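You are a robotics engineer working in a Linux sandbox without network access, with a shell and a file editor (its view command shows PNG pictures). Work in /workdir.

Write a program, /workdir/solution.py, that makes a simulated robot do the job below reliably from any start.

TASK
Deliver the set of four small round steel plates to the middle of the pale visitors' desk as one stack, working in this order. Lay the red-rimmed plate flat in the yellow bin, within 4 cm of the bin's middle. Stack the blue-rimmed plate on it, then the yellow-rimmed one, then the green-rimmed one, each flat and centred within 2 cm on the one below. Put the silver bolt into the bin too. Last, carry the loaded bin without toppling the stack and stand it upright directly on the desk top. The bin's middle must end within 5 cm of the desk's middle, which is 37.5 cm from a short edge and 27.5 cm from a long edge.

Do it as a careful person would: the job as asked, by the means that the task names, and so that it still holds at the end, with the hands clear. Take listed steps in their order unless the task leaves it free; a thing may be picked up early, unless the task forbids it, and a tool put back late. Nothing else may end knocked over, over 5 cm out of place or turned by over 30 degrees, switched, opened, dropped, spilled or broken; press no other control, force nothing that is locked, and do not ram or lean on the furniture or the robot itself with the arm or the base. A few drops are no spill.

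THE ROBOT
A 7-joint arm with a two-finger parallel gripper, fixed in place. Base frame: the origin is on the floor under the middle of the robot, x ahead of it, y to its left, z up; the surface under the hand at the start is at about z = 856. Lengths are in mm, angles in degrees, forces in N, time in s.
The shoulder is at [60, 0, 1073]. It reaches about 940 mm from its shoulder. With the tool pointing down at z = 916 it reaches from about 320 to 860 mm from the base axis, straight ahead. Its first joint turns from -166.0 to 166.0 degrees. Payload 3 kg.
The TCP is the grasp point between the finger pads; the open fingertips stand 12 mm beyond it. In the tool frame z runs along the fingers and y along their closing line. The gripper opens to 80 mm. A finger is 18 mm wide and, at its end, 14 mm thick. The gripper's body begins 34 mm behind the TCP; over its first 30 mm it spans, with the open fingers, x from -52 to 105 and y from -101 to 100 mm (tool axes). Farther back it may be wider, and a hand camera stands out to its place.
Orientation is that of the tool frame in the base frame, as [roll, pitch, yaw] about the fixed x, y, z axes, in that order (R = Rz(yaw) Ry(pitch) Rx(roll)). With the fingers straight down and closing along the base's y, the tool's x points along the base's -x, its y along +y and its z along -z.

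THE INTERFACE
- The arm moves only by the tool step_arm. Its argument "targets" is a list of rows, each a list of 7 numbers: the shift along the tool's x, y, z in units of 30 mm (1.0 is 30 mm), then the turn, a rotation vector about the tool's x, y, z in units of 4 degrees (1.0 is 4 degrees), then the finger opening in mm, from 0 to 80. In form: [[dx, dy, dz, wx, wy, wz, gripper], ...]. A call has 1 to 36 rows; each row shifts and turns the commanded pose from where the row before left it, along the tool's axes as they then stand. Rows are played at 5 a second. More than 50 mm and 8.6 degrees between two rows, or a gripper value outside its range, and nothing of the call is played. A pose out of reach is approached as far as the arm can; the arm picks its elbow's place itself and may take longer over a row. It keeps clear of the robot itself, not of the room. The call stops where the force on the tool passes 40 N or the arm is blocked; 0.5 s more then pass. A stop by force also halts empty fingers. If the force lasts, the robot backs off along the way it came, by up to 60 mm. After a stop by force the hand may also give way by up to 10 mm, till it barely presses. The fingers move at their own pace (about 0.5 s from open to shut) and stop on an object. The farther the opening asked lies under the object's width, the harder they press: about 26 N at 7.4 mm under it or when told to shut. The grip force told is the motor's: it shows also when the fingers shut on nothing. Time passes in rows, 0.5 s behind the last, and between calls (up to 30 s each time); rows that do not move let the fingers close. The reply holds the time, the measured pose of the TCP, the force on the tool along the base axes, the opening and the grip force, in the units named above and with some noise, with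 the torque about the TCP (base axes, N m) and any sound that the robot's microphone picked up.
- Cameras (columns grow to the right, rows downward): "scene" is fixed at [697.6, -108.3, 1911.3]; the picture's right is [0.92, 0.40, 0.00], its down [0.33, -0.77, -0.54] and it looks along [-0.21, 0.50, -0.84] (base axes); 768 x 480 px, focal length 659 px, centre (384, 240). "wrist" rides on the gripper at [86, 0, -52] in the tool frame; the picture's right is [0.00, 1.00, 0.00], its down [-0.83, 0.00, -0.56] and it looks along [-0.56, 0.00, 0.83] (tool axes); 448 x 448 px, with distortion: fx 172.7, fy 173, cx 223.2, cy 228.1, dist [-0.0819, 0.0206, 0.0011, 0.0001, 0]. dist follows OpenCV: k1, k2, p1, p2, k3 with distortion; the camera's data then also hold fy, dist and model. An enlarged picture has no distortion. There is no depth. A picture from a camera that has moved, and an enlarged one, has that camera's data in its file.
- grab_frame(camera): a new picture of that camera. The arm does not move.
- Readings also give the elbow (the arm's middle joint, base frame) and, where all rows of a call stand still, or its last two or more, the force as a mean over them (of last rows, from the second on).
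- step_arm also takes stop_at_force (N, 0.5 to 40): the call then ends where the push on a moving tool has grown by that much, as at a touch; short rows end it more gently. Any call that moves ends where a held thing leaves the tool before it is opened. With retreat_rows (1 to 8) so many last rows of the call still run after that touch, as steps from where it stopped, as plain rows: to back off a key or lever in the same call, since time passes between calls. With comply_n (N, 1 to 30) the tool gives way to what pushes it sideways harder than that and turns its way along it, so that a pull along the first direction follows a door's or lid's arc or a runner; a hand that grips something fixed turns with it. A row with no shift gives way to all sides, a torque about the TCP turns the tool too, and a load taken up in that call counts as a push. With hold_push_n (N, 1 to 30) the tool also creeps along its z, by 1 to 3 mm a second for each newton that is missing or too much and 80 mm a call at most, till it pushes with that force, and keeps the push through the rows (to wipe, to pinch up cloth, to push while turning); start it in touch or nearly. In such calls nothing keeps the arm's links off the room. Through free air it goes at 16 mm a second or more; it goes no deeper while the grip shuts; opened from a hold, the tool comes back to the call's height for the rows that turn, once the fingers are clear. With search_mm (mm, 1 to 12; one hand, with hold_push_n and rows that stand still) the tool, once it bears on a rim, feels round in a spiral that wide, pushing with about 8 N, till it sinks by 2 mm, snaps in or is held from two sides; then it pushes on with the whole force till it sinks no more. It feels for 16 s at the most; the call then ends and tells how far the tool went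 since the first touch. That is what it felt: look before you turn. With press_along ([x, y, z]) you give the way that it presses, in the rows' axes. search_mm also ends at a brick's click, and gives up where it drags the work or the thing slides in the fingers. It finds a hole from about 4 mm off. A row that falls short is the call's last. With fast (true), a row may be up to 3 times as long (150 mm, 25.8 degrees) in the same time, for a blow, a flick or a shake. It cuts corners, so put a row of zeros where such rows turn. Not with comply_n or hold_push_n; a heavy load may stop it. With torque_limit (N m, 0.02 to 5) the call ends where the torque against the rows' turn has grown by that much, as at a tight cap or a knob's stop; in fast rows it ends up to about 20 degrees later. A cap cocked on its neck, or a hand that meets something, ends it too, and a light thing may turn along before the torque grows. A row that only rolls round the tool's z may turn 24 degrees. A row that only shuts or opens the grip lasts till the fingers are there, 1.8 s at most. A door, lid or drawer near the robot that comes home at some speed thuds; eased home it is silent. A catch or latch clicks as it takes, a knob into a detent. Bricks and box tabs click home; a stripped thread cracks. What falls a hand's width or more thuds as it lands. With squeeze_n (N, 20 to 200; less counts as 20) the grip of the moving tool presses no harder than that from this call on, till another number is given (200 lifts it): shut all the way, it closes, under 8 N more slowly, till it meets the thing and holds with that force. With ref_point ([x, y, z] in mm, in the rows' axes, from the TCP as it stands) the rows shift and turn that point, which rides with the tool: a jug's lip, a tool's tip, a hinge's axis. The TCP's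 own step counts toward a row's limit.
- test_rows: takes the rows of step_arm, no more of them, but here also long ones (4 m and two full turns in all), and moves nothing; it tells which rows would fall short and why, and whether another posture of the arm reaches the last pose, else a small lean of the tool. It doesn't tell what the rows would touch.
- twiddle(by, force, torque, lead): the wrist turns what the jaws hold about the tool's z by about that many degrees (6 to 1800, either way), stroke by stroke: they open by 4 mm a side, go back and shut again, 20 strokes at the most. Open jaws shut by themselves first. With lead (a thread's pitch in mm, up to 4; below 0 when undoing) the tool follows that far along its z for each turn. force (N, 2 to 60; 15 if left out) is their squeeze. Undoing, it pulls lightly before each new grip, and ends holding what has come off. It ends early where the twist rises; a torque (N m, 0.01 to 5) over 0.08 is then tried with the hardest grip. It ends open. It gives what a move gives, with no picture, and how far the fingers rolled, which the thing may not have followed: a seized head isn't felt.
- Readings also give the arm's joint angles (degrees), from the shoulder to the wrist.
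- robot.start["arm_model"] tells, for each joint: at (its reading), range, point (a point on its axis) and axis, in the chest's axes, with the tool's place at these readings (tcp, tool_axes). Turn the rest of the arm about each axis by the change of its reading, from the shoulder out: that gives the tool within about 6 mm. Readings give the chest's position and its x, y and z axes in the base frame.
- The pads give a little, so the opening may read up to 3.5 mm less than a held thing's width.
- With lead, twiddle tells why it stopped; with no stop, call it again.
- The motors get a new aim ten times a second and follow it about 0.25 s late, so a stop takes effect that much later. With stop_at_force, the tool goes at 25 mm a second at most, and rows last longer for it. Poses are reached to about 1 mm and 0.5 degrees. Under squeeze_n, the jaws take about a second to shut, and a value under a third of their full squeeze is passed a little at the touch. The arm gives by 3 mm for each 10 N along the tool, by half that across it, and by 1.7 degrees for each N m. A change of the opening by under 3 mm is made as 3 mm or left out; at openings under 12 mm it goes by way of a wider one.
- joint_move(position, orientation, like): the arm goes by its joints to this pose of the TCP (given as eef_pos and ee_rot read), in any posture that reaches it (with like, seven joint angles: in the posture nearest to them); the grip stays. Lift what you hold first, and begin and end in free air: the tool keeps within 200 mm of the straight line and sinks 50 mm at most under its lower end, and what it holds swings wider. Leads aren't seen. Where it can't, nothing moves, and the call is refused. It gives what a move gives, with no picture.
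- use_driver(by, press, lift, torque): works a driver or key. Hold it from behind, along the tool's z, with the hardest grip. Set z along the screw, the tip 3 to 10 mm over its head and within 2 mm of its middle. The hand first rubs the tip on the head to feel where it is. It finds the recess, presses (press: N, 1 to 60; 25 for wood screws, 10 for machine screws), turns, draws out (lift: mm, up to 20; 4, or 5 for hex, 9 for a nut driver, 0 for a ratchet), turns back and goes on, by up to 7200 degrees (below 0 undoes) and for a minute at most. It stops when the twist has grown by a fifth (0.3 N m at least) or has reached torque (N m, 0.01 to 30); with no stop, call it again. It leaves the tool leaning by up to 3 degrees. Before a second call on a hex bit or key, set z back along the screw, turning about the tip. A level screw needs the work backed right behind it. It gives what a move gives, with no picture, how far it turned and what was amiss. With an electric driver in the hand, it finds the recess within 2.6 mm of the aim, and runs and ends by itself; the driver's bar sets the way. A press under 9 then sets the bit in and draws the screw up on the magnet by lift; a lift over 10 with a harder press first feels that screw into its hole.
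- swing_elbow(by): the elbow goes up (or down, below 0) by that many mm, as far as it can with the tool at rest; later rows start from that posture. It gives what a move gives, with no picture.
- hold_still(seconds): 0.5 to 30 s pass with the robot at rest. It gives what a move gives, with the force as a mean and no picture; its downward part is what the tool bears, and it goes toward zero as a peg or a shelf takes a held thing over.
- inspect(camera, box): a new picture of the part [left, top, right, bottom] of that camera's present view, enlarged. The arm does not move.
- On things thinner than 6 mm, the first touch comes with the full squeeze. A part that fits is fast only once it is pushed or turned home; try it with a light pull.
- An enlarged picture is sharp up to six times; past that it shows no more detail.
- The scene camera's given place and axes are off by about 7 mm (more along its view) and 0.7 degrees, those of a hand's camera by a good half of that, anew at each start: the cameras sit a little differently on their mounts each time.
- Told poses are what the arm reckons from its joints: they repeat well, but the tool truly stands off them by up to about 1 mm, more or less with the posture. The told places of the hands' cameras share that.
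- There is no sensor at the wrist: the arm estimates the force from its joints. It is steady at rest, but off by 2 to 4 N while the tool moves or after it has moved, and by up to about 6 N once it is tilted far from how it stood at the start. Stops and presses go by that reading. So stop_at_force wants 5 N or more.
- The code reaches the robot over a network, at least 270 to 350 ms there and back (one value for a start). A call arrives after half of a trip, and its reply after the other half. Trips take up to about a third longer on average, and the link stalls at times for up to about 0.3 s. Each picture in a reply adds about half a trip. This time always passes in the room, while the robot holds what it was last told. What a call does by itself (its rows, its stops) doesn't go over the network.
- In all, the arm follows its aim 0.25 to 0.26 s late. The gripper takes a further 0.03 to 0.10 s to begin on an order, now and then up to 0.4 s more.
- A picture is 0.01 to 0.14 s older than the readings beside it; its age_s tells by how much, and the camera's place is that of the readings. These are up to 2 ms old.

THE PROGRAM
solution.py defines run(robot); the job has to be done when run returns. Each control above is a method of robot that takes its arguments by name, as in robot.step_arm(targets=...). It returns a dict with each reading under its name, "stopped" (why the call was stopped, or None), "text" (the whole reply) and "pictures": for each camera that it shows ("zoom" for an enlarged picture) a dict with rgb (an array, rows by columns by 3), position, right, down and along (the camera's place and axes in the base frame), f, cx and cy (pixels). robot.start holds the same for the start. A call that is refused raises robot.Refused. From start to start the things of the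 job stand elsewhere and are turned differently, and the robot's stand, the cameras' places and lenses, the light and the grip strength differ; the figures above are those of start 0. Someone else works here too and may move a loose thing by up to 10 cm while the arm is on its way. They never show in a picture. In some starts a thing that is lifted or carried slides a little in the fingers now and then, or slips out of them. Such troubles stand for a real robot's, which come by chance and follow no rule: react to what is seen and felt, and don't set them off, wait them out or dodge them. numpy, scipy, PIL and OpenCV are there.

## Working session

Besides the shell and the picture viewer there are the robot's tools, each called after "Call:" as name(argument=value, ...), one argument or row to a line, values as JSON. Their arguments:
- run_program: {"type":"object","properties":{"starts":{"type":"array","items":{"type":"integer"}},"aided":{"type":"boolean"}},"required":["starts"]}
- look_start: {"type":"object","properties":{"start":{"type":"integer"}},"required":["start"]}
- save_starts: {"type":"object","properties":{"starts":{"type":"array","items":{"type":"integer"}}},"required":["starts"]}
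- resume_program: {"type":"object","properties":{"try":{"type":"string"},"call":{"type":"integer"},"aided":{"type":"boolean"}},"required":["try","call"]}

Start 0 reads:
time: 0.0
eef_pos: [296.8, 445.6, 1168.1]
ee_rot: [180.0, 0.0, 180.0]
force: [0.0, 0.0, 0.0]
torque: [0.0, 0.0, 0.0]
finger_gap: 80.0
grasp_force: 0.0
joint angles: [60.5, -10.3, 1.4, 115.9, 0.3, 74.4, 61.8]
elbow: [69.9, 23.1, 1399.0]
chest position: [-0.1, 0.0, 1073.1]
chest axes: [[1.0, 0.0, 0.0], [0.0, 1.0, 0.0], [0.0, 0.0, 1.0]]
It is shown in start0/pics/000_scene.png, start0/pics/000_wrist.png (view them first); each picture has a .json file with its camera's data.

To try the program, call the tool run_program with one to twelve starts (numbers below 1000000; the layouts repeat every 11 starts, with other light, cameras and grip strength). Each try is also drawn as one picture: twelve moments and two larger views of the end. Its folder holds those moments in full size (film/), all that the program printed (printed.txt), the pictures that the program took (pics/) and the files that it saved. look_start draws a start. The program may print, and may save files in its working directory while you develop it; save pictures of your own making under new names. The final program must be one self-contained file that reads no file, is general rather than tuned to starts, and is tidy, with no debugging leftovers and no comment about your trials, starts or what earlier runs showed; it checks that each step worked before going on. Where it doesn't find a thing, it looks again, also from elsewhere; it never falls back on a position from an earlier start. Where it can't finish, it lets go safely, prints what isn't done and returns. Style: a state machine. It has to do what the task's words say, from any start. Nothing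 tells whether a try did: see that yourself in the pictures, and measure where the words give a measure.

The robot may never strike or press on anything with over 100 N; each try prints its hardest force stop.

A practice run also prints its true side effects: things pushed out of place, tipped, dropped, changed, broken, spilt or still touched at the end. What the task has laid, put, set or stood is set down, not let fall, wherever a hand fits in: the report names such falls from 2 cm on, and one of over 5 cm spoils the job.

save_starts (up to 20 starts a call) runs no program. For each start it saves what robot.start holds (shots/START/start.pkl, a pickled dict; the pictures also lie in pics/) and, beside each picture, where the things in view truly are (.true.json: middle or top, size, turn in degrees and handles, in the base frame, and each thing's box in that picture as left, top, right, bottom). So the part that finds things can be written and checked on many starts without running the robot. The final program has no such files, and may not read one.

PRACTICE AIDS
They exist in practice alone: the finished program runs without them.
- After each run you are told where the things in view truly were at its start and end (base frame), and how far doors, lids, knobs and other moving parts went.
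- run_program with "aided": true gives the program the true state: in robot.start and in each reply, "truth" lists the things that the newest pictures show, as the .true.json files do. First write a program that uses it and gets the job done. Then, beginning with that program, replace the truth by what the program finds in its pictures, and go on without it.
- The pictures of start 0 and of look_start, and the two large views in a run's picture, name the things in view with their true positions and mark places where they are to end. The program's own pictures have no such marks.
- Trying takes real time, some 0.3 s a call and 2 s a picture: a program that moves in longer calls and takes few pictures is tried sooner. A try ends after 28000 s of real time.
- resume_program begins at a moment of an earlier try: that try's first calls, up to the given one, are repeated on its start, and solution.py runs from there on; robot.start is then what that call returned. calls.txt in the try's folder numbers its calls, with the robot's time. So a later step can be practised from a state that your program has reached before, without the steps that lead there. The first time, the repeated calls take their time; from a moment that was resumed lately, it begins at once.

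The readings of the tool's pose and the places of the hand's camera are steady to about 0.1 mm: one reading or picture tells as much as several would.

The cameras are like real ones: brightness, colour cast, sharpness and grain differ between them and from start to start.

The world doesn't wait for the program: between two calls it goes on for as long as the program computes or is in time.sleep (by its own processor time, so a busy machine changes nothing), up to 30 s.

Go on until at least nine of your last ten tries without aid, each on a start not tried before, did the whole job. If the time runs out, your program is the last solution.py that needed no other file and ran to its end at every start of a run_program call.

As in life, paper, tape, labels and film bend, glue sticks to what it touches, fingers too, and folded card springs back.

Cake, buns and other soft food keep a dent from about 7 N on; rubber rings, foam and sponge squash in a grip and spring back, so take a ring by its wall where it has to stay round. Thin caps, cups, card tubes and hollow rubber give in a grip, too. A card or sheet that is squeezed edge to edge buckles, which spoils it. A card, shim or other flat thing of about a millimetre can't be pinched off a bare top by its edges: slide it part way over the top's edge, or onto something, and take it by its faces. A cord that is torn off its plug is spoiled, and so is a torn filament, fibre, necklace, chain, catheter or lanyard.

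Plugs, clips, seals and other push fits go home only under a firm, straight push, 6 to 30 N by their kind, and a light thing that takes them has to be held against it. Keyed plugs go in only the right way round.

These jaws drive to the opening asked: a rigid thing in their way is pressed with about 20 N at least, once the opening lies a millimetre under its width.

```bash
cd /workdir && ls -laR . | head -50 && cat start0/pics/*.json && nproc && free -g && python3 -c "import cv2, numpy, scipy; print(cv2.__version__, numpy.__version__, scipy.__version__)"
```

```text
.:
total 16
drwxr-xr-x  4 agent agent 4096 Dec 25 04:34 .
drwxr-xr-x 22 root  root  4096 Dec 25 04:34 ..
drwxr-xr-x  2 agent agent 4096 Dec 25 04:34 pics
drwxr-xr-x  3 agent agent 4096 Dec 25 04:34 start0

./pics:
total 8
drwxr-xr-x 2 agent agent 4096 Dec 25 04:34 .
drwxr-xr-x 4 agent agent 4096 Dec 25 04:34 ..

./start0:
total 12
drwxr-xr-x 3 agent agent 4096 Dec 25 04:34 .
drwxr-xr-x 4 agent agent 4096 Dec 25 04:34 ..
drwxr-xr-x 2 agent agent 4096 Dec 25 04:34 pics

./start0/pics:
total 836
drwxr-xr-x 2 agent agent   4096 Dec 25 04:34 .
drwxr-xr-x 3 agent agent   4096 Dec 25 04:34 ..
-rw-r--r-- 1 agent agent    196 Jan  1  1970 000_scene.json
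-rw-r--r-- 1 agent agent 542918 Jan  1  1970 000_scene.png
-rw-r--r-- 1 agent agent    271 Jan  1  1970 000_wrist.json
-rw-r--r-- 1 agent agent 293436 Jan  1  1970 000_wrist.png
{"position": [697.6, -108.3, 1911.3], "right": [0.9185, 0.3954, 0.0], "down": [0.3323, -0.7719, -0.5419], "along": [-0.2143, 0.4978, -0.8404], "f": 659.4, "cx": 384.0, "cy": 240.0, "age_s": 0.032}{"position": [211.3, 445.2, 1220.6], "right": [-0.0006, 1.0, 0.0005], "down": [0.8279, 0.0003, 0.5609], "along": [0.5609, 0.0007, -0.8279], "f": 172.7, "cx": 223.2, "cy": 228.1, "fy": 173.0, "dist": [-0.0819, 0.0206, 0.0011, 0.0001, 0], "model": "radial", "age_s": 0.045}2
               total        used        free      shared  buff/cache   available
Mem:               3           0           3           0           0           3
Swap:              0           0           0
4.12.0 2.3.5 1.16.1
```

View /workdir/start0/pics/000_scene.png

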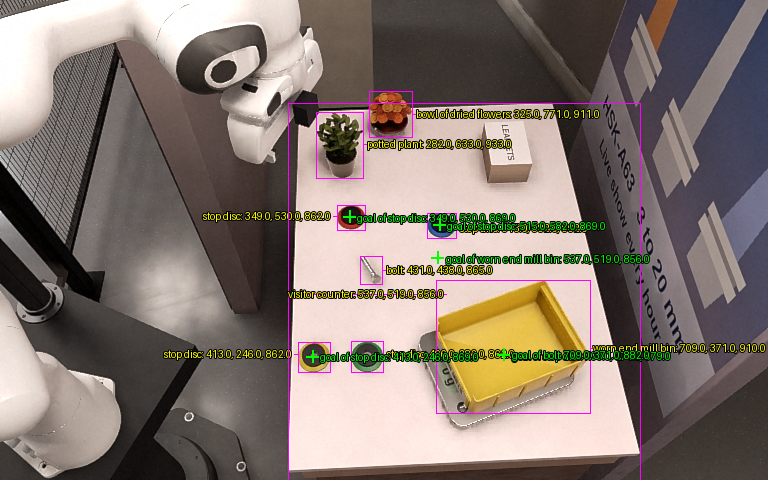

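View /workdir/start0/pics/000_wrist.png

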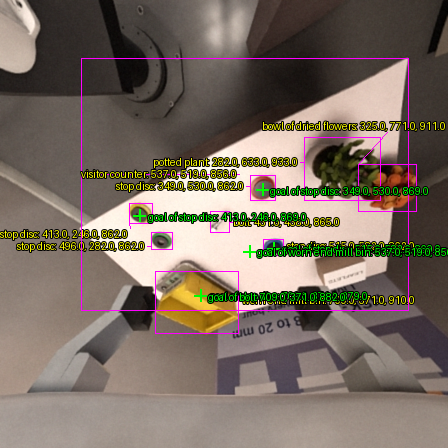

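Call:
save_starts(
  starts=[0,1,2,3,4,5,6,7,8,9,10,11,12,13,14,15,16,17,18,19],
)

```text
shots/0: start.pkl, pics/000_scene.true.json, pics/000_wrist.true.json
shots/1: start.pkl, pics/000_scene.true.json, pics/000_wrist.true.json
shots/2: start.pkl, pics/000_scene.true.json, pics/000_wrist.true.json
shots/3: start.pkl, pics/000_scene.true.json, pics/000_wrist.true.json
shots/4: start.pkl, pics/000_scene.true.json, pics/000_wrist.true.json
shots/5: start.pkl, pics/000_scene.true.json, pics/000_wrist.true.json
shots/6: start.pkl, pics/000_scene.true.json, pics/000_wrist.true.json
shots/7: start.pkl, pics/000_scene.true.json, pics/000_wrist.true.json
shots/8: start.pkl, pics/000_scene.true.json, pics/000_wrist.true.json
shots/9: start.pkl, pics/000_scene.true.json, pics/000_wrist.true.json
shots/10: start.pkl, pics/000_scene.true.json, pics/000_wrist.true.json
shots/11: start.pkl, pics/000_scene.true.json, pics/000_wrist.true.json
shots/12: start.pkl, pics/000_scene.true.json, pics/000_wrist.true.json
shots/13: start.pkl, pics/000_scene.true.json, pics/000_wrist.true.json
shots/14: start.pkl, pics/000_scene.true.json, pics/000_wrist.true.json
shots/15: start.pkl, pics/000_scene.true.json, pics/000_wrist.true.json
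shots/16: start.pkl, pics/000_scene.true.json, pics/000_wrist.true.json
shots/17: start.pkl, pics/000_scene.true.json, pics/000_wrist.true.json
shots/18: start.pkl, pics/000_scene.true.json, pics/000_wrist.true.json
shots/19: start.pkl, pics/000_scene.true.json, pics/000_wrist.true.json
```

```bash
cd /workdir && ls shots/0 shots/0/pics && cat shots/0/pics/000_scene.true.json && echo && python3 -c "
import pickle
d=pickle.load(open('shots/0/start.pkl','rb'))
for k,v in d.items():
    if k=='pictures':
        for c,p in v.items():
            print(c,{a:(b if a!='rgb' else b.shape) for a,b in p.items()})
    else: print(k,':',v)
"
```

```text
shots/0:
pics
start.pkl

shots/0/pics:
000_scene.json
000_scene.png
000_scene.true.json
000_wrist.json
000_wrist.png
000_wrist.true.json
{"time_s": 0.0, "things": [{"name": "stop disc", "centre": [349.0, 530.0, 862.0], "size": [54.0, 54.0, 12.0], "yaw": -151.0, "tilt": 0, "foot_top_z": [856.0, 868.0], "box": [337, 205, 365, 230]}, {"name": "mill bin", "top": [709.0, 371.0, 879.0], "size": [136.0, 186.0], "yaw": -45.0}, {"name": "stop disc", "centre": [515.0, 582.0, 862.0], "size": [54.0, 54.0, 12.0], "yaw": -4.0, "tilt": 0, "foot_top_z": [856.0, 868.0], "box": [427, 213, 456, 238]}, {"name": "stop disc", "centre": [413.0, 246.0, 862.0], "size": [54.0, 54.0, 12.0], "yaw": -5.0, "tilt": 0, "foot_top_z": [856.0, 868.0], "box": [298, 342, 330, 372]}, {"name": "stop disc", "centre": [496.0, 282.0, 862.0], "size": [54.0, 54.0, 12.0], "yaw": 147.0, "tilt": 0, "foot_top_z": [856.0, 868.0], "box": [351, 341, 383, 372]}, {"name": "bolt", "centre": [431.0, 438.0, 865.0], "size": [58.0, 20.0, 17.0], "yaw": 142.0, "tilt": 0, "foot_top_z": [856.0, 873.0], "box": [360, 256, 382, 284]}, {"name": "worn end mill bin", "centre": [709.0, 371.0, 910.0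], "size": [150.0, 200.0, 70.0], "yaw": -45.0, "tilt": 1, "foot_top_z": [874.0, 946.0], "handles": [[640.0, 302.0, 911.0]], "box": [436, 280, 590, 413]}, {"name": "visitor counter", "top": [537.0, 519.0, 856.0], "size": [700.0, 500.0], "yaw": -64.0, "box": [288, 103, 640, 480]}, {"name": "potted plant", "centre": [282.0, 633.0, 933.0], "size": [96.0, 91.0, 155.0], "yaw": -45.0, "tilt": 0, "foot_top_z": [856.0, 1011.0], "box": [316, 112, 363, 178]}, {"name": "bowl of dried flowers", "centre": [325.0, 771.0, 911.0], "size": [84.0, 80.0, 110.0], "yaw": -45.0, "tilt": 0, "foot_top_z": [856.0, 966.0], "box": [369, 91, 412, 137]}]}
stopped : None
text : time: 0.0
eef_pos: [296.8, 445.6, 1168.1]
ee_rot: [180.0, 0.0, 180.0]
force: [0.0, 0.0, 0.0]
torque: [0.0, 0.0, 0.0]
finger_gap: 80.0
grasp_force: 0.0
joint angles: [60.5, -10.3, 1.4, 115.9, 0.3, 74.4, 61.8]
elbow: [69.9, 23.1, 1399.0]
chest position: [-0.1, 0.0, 1073.1]
chest axes: [[1.0, 0.0, 0.0], [0.0, 1.0, 0.0], [0.0, 0.0, 1.0]]
time : 0.0
eef_pos : [296.8, 445.6, 1168.1]
ee_rot : [180.0, 0.0, 180.0]
force : [0.0, 0.0, 0.0]
torque : [0.0, 0.0, 0.0]
finger_gap : 80.0
grasp_force : 0.0
joint angles : [60.5, -10.3, 1.4, 115.9, 0.3, 74.4, 61.8]
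elbow : [69.9, 23.1, 1399.0]
chest position : [-0.1, 0.0, 1073.1]
chest axes : [[1.0, 0.0, 0.0], [0.0, 1.0, 0.0], [0.0, 0.0, 1.0]]
scene {'position': array([ 697.6, -108.3, 1911.3]), 'right': array([0.9185, 0.3954, 0.    ]), 'down': array([ 0.3323, -0.7719, -0.5419]), 'along': array([-0.2143,  0.4978, -0.8404]), 'f': 659.4, 'cx': 384.0, 'cy': 240.0, 'age_s': 0.032, 'rgb': (480, 768, 3)}
wrist {'position': array([ 211.3,  445.2, 1220.6]), 'right': array([-6.e-04,  1.e+00,  5.e-04]), 'down': array([8.279e-01, 3.000e-04, 5.609e-01]), 'along': array([ 5.609e-01,  7.000e-04, -8.279e-01]), 'f': 172.7, 'cx': 223.2, 'cy': 228.1, 'fy': 173.0, 'dist': array([-0.0819,  0.0206,  0.0011,  0.0001,  0.    ]), 'model': 'radial', 'age_s': 0.045, 'rgb': (448, 448, 3)}
arm_model : {'at': [60.47, -10.29, 1.42, 115.86, 0.26, 74.44, 61.82], 'range': [[-164.0, 164.0], [-99.0, 99.0], [-164.0, 164.0], [6.0, 174.0], [-164.0, 164.0], [-33.0, 179.0], [-209.0, 119.0]], 'point': [[60.0, 0.0, 0.0], [60.0, 0.0, 0.0], [32.2, -49.1, 310.9], [70.4, 22.5, 325.6], [255.3, 368.2, 302.0], [255.3, 368.2, 302.0], [296.9, 445.7, 195.0]], 'axis': [[0.0, 0.0, 1.0], [-0.8701, 0.4929, 0.0], [-0.088, -0.1554, 0.9839], [-0.8819, 0.4715, -0.0044], [0.4552, 0.8489, -0.2685], [-0.8813, 0.4726, 0.0], [-0.0001, -0.0002, -1.0]], 'slides': [False, False, False, False, False, False, False], 'tcp': [296.9, 445.7, 95.0], 'tool_axes': [[-1.0, 0.0003, 0.0001], [0.0003, 1.0, -0.0002], [-0.0001, -0.0002, -1.0]]}
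```

```bash
cd /workdir && python3 -c "
import pickle,json,numpy as np,cv2
for s in range(20):
    d=pickle.load(open(f'shots/{s}/start.pkl','rb'))
    t=json.load(open(f'shots/{s}/pics/000_scene.true.json'))
    print('---',s,d['eef_pos'],d['ee_rot'],d['chest position'],d['joint angles'],d['pictures']['scene']['position'],d['pictures']['scene']['f'],d['pictures']['wrist']['f'])
    for th in t['things']:
        print('   ',th['name'],th.get('centre',th.get('top')),th['size'],th['yaw'],th.get('tilt'),th.get('foot_top_z'),th.get('handles',''))
" | head -260
python3 -c "
import pickle,numpy as np,cv2
ims=[pickle.load(open(f'/workdir/shots/{s}/start.pkl','rb'))['pictures']['scene']['rgb'] for s in range(20)]
for k in range(4):
    sub=ims[k*6:(k+1)*6]
    while len(sub)<6: sub.append(np.zeros_like(ims[0]))
    m=np.vstack([np.hstack(sub[i*2:i*2+2]) for i in range(3)])
    cv2.imwrite(f'/tmp/m{k}.png',m[:,:,::-1])
"
```

```text
--- 0 [296.8, 445.6, 1168.1] [180.0, 0.0, 180.0] [-0.1, 0.0, 1073.1] [60.5, -10.3, 1.4, 115.9, 0.3, 74.4, 61.8] [ 697.6 -108.3 1911.3] 659.4 172.7
    stop disc [349.0, 530.0, 862.0] [54.0, 54.0, 12.0] -151.0 0 [856.0, 868.0] 
    mill bin [709.0, 371.0, 879.0] [136.0, 186.0] -45.0 None None 
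    stop disc [515.0, 582.0, 862.0] [54.0, 54.0, 12.0] -4.0 0 [856.0, 868.0] 
    stop disc [413.0, 246.0, 862.0] [54.0, 54.0, 12.0] -5.0 0 [856.0, 868.0] 
    stop disc [496.0, 282.0, 862.0] [54.0, 54.0, 12.0] 147.0 0 [856.0, 868.0] 
    bolt [431.0, 438.0, 865.0] [58.0, 20.0, 17.0] 142.0 0 [856.0, 873.0] 
    worn end mill bin [709.0, 371.0, 910.0] [150.0, 200.0, 70.0] -45.0 1 [874.0, 946.0] [[640.0, 302.0, 911.0]]
    visitor counter [537.0, 519.0, 856.0] [700.0, 500.0] -64.0 None None 
    potted plant [282.0, 633.0, 933.0] [96.0, 91.0, 155.0] -45.0 0 [856.0, 1011.0] 
    bowl of dried flowers [325.0, 771.0, 911.0] [84.0, 80.0, 110.0] -45.0 0 [856.0, 966.0] 
--- 1 [295.4, 337.2, 1190.1] [-179.9, 0.1, -179.9] [-0.2, 0.1, 1073.0] [51.4, -27.0, 3.0, 128.3, 1.3, 78.6, 53.7] [ 901.7 -402.5 2153.2] 659.4 172.7
    stop disc [292.0, 520.0, 862.0] [54.0, 54.0, 12.0] 52.0 0 [856.0, 868.0] 
    mill bin [668.0, 340.0, 879.0] [136.0, 186.0] -45.0 None None 
    stop disc [553.0, 415.0, 862.0] [54.0, 54.0, 12.0] 119.0 0 [856.0, 868.0] 
    stop disc [370.0, 226.0, 862.0] [54.0, 54.0, 12.0] -158.0 0 [856.0, 868.0] 
    stop disc [453.0, 97.0, 862.0] [54.0, 54.0, 12.0] 23.0 0 [856.0, 868.0] 
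    bolt [693.0, 614.0, 865.0] [58.0, 20.0, 17.0] -89.0 0 [856.0, 873.0] 
    worn end mill bin [668.0, 341.0, 910.0] [150.0, 200.0, 70.0] -45.0 1 [874.0, 946.0] [[600.0, 272.0, 911.0]]
    visitor counter [501.0, 484.0, 856.0] [700.0, 500.0] -64.0 None None 
    potted plant [241.0, 603.0, 933.0] [96.0, 91.0, 155.0] -45.0 0 [856.0, 1011.0] 
--- 2 [157.3, 522.2, 1192.9] [-180.0, 0.0, 180.0] [-0.0, 0.1, 1073.1] [79.0, -5.8, 0.4, 107.3, 0.0, 78.4, 79.4] [1095.    54.4 1819.2] 459.2 172.7
    stop disc [584.0, 437.0, 862.0] [54.0, 54.0, 12.0] -76.0 0 [856.0, 868.0] 
    mill bin [723.0, 285.0, 879.0] [136.0, 186.0] -45.0 None None 
    stop disc [501.0, 321.0, 862.0] [54.0, 54.0, 12.0] -58.0 0 [856.0, 868.0] 
    stop disc [436.0, 175.0, 862.0] [54.0, 54.0, 12.0] -40.0 0 [856.0, 868.0] 
    stop disc [402.0, 262.0, 862.0] [54.0, 54.0, 12.0] 9.0 0 [856.0, 868.0] 
    bolt [657.0, 529.0, 865.0] [58.0, 20.0, 17.0] 106.0 0 [856.0, 873.0] 
    worn end mill bin [724.0, 286.0, 910.0] [150.0, 200.0, 70.0] -45.0 1 [874.0, 946.0] [[655.0, 217.0, 911.0]]
    visitor counter [501.0, 484.0, 856.0] [700.0, 500.0] -64.0 None None 
    potted plant [296.0, 548.0, 933.0] [96.0, 91.0, 155.0] -45.0 0 [856.0, 1011.0] 
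    bowl of dried flowers [340.0, 685.0, 911.0] [84.0, 80.0, 110.0] -45.0 0 [856.0, 966.0] 
--- 3 [307.4, 406.3, 1185.6] [179.9, 0.0, 179.9] [0.0, 0.1, 1073.0] [57.5, -15.5, 1.0, 118.7, 0.3, 76.8, 58.5] [1311.5  236.2 1713. ] 456.3 172.7
    stop disc [391.0, 353.0, 862.0] [54.0, 54.0, 12.0] -22.0 0 [856.0, 868.0] 
    mill bin [750.0, 329.0, 879.0] [136.0, 186.0] -45.0 None None 
    stop disc [481.0, 589.0, 862.0] [54.0, 54.0, 12.0] 117.0 0 [856.0, 868.0] 
    stop disc [498.0, 420.0, 862.0] [54.0, 54.0, 12.0] -17.0 0 [856.0, 868.0] 
    stop disc [464.0, 173.0, 862.0] [54.0, 54.0, 12.0] -36.0 0 [856.0, 868.0] 
    bolt [605.0, 419.0, 865.0] [58.0, 20.0, 17.0] -131.0 0 [856.0, 873.0] 
    worn end mill bin [750.0, 329.0, 910.0] [150.0, 200.0, 70.0] -45.0 1 [874.0, 946.0] [[682.0, 261.0, 911.0]]
    visitor counter [536.0, 519.0, 856.0] [700.0, 500.0] -64.0 None None 
    potted plant [323.0, 592.0, 933.0] [96.0, 91.0, 155.0] -45.0 0 [856.0, 1011.0] 
    bowl of dried flowers [367.0, 729.0, 911.0] [84.0, 80.0, 110.0] -45.0 0 [856.0, 966.0] 
--- 4 [110.2, 377.1, 1224.6] [180.0, 0.0, -180.0] [-0.0, -0.1, 1073.0] [74.2, -32.2, 6.1, 127.2, 3.3, 84.9, 79.1] [1019.8 -249.1 1653.4] 626.8 172.7
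    stop disc [535.0, 456.0, 862.0] [54.0, 54.0, 12.0] -110.0 0 [856.0, 868.0] 
    mill bin [669.0, 294.0, 879.0] [136.0, 186.0] -45.0 None None 
    stop disc [470.0, 333.0, 862.0] [54.0, 54.0, 12.0] 100.0 0 [856.0, 868.0] 
    stop disc [351.0, 348.0, 862.0] [54.0, 54.0, 12.0] 3.0 0 [856.0, 868.0] 
    stop disc [470.0, 172.0, 862.0] [54.0, 54.0, 12.0] -94.0 0 [856.0, 868.0] 
    bolt [684.0, 489.0, 865.0] [58.0, 20.0, 17.0] 77.0 0 [856.0, 873.0] 
    worn end mill bin [669.0, 295.0, 910.0] [150.0, 200.0, 70.0] -45.0 1 [874.0, 946.0] [[601.0, 226.0, 911.0]]
    visitor counter [501.0, 484.0, 856.0] [700.0, 500.0] -64.0 None None 
    potted plant [242.0, 556.0, 933.0] [96.0, 91.0, 155.0] -45.0 0 [856.0, 1011.0] 
--- 5 [233.9, 382.9, 1232.8] [180.0, 0.0, 180.0] [-0.0, -0.1, 1073.0] [62.1, -24.9, 2.7, 120.3, 1.1, 84.5, 64.5] [1106.8 -244.8 1682.8] 547.3 172.7
    stop disc [404.0, 520.0, 862.0] [54.0, 54.0, 12.0] -50.0 0 [856.0, 868.0] 
    mill bin [669.0, 269.0, 879.0] [136.0, 186.0] -45.0 None None 
    stop disc [427.0, 340.0, 862.0] [54.0, 54.0, 12.0] -24.0 0 [856.0, 868.0] 
    stop disc [470.0, 196.0, 862.0] [54.0, 54.0, 12.0] 34.0 0 [856.0, 868.0] 
    stop disc [447.0, 30.0, 862.0] [54.0, 54.0, 12.0] 128.0 0 [856.0, 868.0] 
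    bolt [561.0, 545.0, 865.0] [58.0, 20.0, 17.0] -177.0 0 [856.0, 873.0] 
    worn end mill bin [669.0, 269.0, 910.0] [150.0, 200.0, 70.0] -45.0 1 [874.0, 946.0] [[601.0, 201.0, 911.0]]
    visitor counter [501.0, 413.0, 856.0] [700.0, 500.0] -64.0 None None 
    potted plant [242.0, 531.0, 933.0] [96.0, 91.0, 155.0] -45.0 0 [856.0, 1011.0] 
    bowl of dried flowers [285.0, 669.0, 911.0] [84.0, 80.0, 110.0] -45.0 0 [856.0, 966.0] 
--- 6 [399.8, 314.7, 1255.7] [180.0, 0.0, -180.0] [-0.0, 0.1, 1072.9] [39.4, -16.8, 2.8, 109.7, 0.8, 87.1, 42.1] [ 871.3 -190.9 1822.4] 659.4 172.7
    stop disc [270.0, 317.0, 862.0] [54.0, 54.0, 12.0] -131.0 0 [856.0, 868.0] 
    mill bin [631.0, 256.0, 879.0] [136.0, 186.0] -45.0 None None 
    stop disc [404.0, 612.0, 862.0] [54.0, 54.0, 12.0] -63.0 0 [856.0, 868.0] 
    stop disc [423.0, 91.0, 862.0] [54.0, 54.0, 12.0] -69.0 0 [856.0, 868.0] 
    stop disc [387.0, 288.0, 862.0] [54.0, 54.0, 12.0] -44.0 0 [856.0, 868.0] 
    bolt [692.0, 531.0, 865.0] [58.0, 20.0, 17.0] -115.0 0 [856.0, 873.0] 
    worn end mill bin [631.0, 256.0, 910.0] [150.0, 200.0, 70.0] -45.0 1 [874.0, 946.0] [[562.0, 188.0, 911.0]]
    visitor counter [466.0, 448.0, 856.0] [700.0, 500.0] -64.0 None None 
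    potted plant [204.0, 518.0, 933.0] [96.0, 91.0, 155.0] -45.0 0 [856.0, 1011.0] 
--- 7 [320.7, 399.7, 1217.9] [-179.8, 0.0, -180.0] [0.2, -0.1, 1072.9] [54.7, -15.0, 1.9, 113.4, 0.4, 81.8, 56.5] [1276.7  147.9 1672.8] 458.8 172.7
    stop disc [411.0, 418.0, 862.0] [54.0, 54.0, 12.0] 141.0 0 [856.0, 868.0] 
    mill bin [659.0, 285.0, 879.0] [136.0, 186.0] -45.0 None None 
    stop disc [501.0, 534.0, 862.0] [54.0, 54.0, 12.0] 56.0 0 [856.0, 868.0] 
    stop disc [414.0, 266.0, 862.0] [54.0, 54.0, 12.0] 27.0 0 [856.0, 868.0] 
    stop disc [484.0, 181.0, 862.0] [54.0, 54.0, 12.0] -127.0 0 [856.0, 868.0] 
    bolt [483.0, 403.0, 865.0] [58.0, 20.0, 17.0] -141.0 0 [856.0, 873.0] 
    worn end mill bin [659.0, 285.0, 910.0] [150.0, 200.0, 70.0] -45.0 1 [874.0, 946.0] [[591.0, 216.0, 911.0]]
    visitor counter [501.0, 484.0, 856.0] [700.0, 500.0] -64.0 None None 
    potted plant [232.0, 547.0, 933.0] [96.0, 91.0, 155.0] -45.0 0 [856.0, 1011.0] 
    bowl of dried flowers [276.0, 684.0, 911.0] [84.0, 80.0, 110.0] -45.0 0 [856.0, 966.0] 
--- 8 [239.9, 308.8, 1182.6] [-180.0, 0.0, -180.0] [0.1, 0.0, 1073.0] [19.1, -43.8, 29.7, 135.9, 20.1, 84.3, 39.4] [ 788.2 -456.4 1571.7] 659.4 172.7
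    stop disc [515.0, 320.0, 862.0] [54.0, 54.0, 12.0] -85.0 0 [856.0, 868.0] 
    mill bin [756.0, 253.0, 879.0] [136.0, 186.0] -45.0 None None 
    stop disc [612.0, 561.0, 862.0] [54.0, 54.0, 12.0] -145.0 0 [856.0, 868.0] 
    stop disc [401.0, 248.0, 862.0] [54.0, 54.0, 12.0] -24.0 0 [856.0, 868.0] 
    stop disc [581.0, 172.0, 862.0] [54.0, 54.0, 12.0] -78.0 0 [856.0, 868.0] 
    bolt [707.0, 567.0, 865.0] [58.0, 20.0, 17.0] 153.0 0 [856.0, 873.0] 
    worn end mill bin [756.0, 253.0, 910.0] [150.0, 200.0, 70.0] -45.0 1 [874.0, 946.0] [[688.0, 184.0, 911.0]]
    visitor counter [537.0, 448.0, 856.0] [700.0, 500.0] -64.0 None None 
    potted plant [329.0, 515.0, 933.0] [96.0, 91.0, 155.0] -45.0 0 [856.0, 1011.0] 
--- 9 [109.2, 428.2, 1254.7] [-180.0, 0.0, 180.0] [-0.0, -0.1, 1073.2] [72.8, -22.7, 8.4, 114.9, 3.2, 87.6, 80.4] [1272.9  174.8 1656.3] 423.7 172.7
    stop disc [582.0, 564.0, 862.0] [54.0, 54.0, 12.0] -107.0 0 [856.0, 868.0] 
    mill bin [728.0, 352.0, 879.0] [136.0, 186.0] -45.0 None None 
    stop disc [436.0, 518.0, 862.0] [54.0, 54.0, 12.0] 132.0 0 [856.0, 868.0] 
    stop disc [420.0, 222.0, 862.0] [54.0, 54.0, 12.0] -63.0 0 [856.0, 868.0] 
    stop disc [396.0, 338.0, 862.0] [54.0, 54.0, 12.0] 72.0 0 [856.0, 868.0] 
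    bolt [514.0, 616.0, 865.0] [58.0, 20.0, 17.0] 105.0 0 [856.0, 873.0] 
    worn end mill bin [728.0, 352.0, 910.0] [150.0, 200.0, 70.0] -45.0 1 [874.0, 946.0] [[659.0, 283.0, 911.0]]
    visitor counter [501.0, 554.0, 856.0] [700.0, 500.0] -64.0 None None 
    potted plant [301.0, 614.0, 933.0] [96.0, 91.0, 155.0] -45.0 0 [856.0, 1011.0] 
--- 10 [468.5, 211.4, 1240.2] [180.0, 0.0, 180.0] [-0.3, -0.0, 1073.0] [25.1, -17.8, 1.8, 112.9, 0.6, 84.9, 26.9] [ 749.4 -300.2 1745.7] 659.4 172.7
    stop disc [356.0, 632.0, 862.0] [54.0, 54.0, 12.0] 59.0 0 [856.0, 868.0] 
    mill bin [672.0, 337.0, 879.0] [136.0, 186.0] -45.0 None None 
    stop disc [479.0, 391.0, 862.0] [54.0, 54.0, 12.0] -97.0 0 [856.0, 868.0] 
    stop disc [407.0, 175.0, 862.0] [54.0, 54.0, 12.0] 128.0 0 [856.0, 868.0] 
    stop disc [509.0, 198.0, 862.0] [54.0, 54.0, 12.0] -51.0 0 [856.0, 868.0] 
    bolt [417.0, 525.0, 865.0] [58.0, 20.0, 17.0] 79.0 0 [856.0, 873.0] 
    worn end mill bin [672.0, 337.0, 910.0] [150.0, 200.0, 70.0] -45.0 1 [874.0, 946.0] [[603.0, 268.0, 911.0]]
    visitor counter [501.0, 484.0, 856.0] [700.0, 500.0] -64.0 None None Traceback (most recent call last):
  File "<string>", line 8, in <module>
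    print('   ',th['name'],th.get('centre',th.get('top')),th['size'],th['yaw'],th.get('tilt'),th.get('foot_top_z'),th.get('handles',''))
                                                          ~~^^^^^^^^
KeyError: 'size'
```

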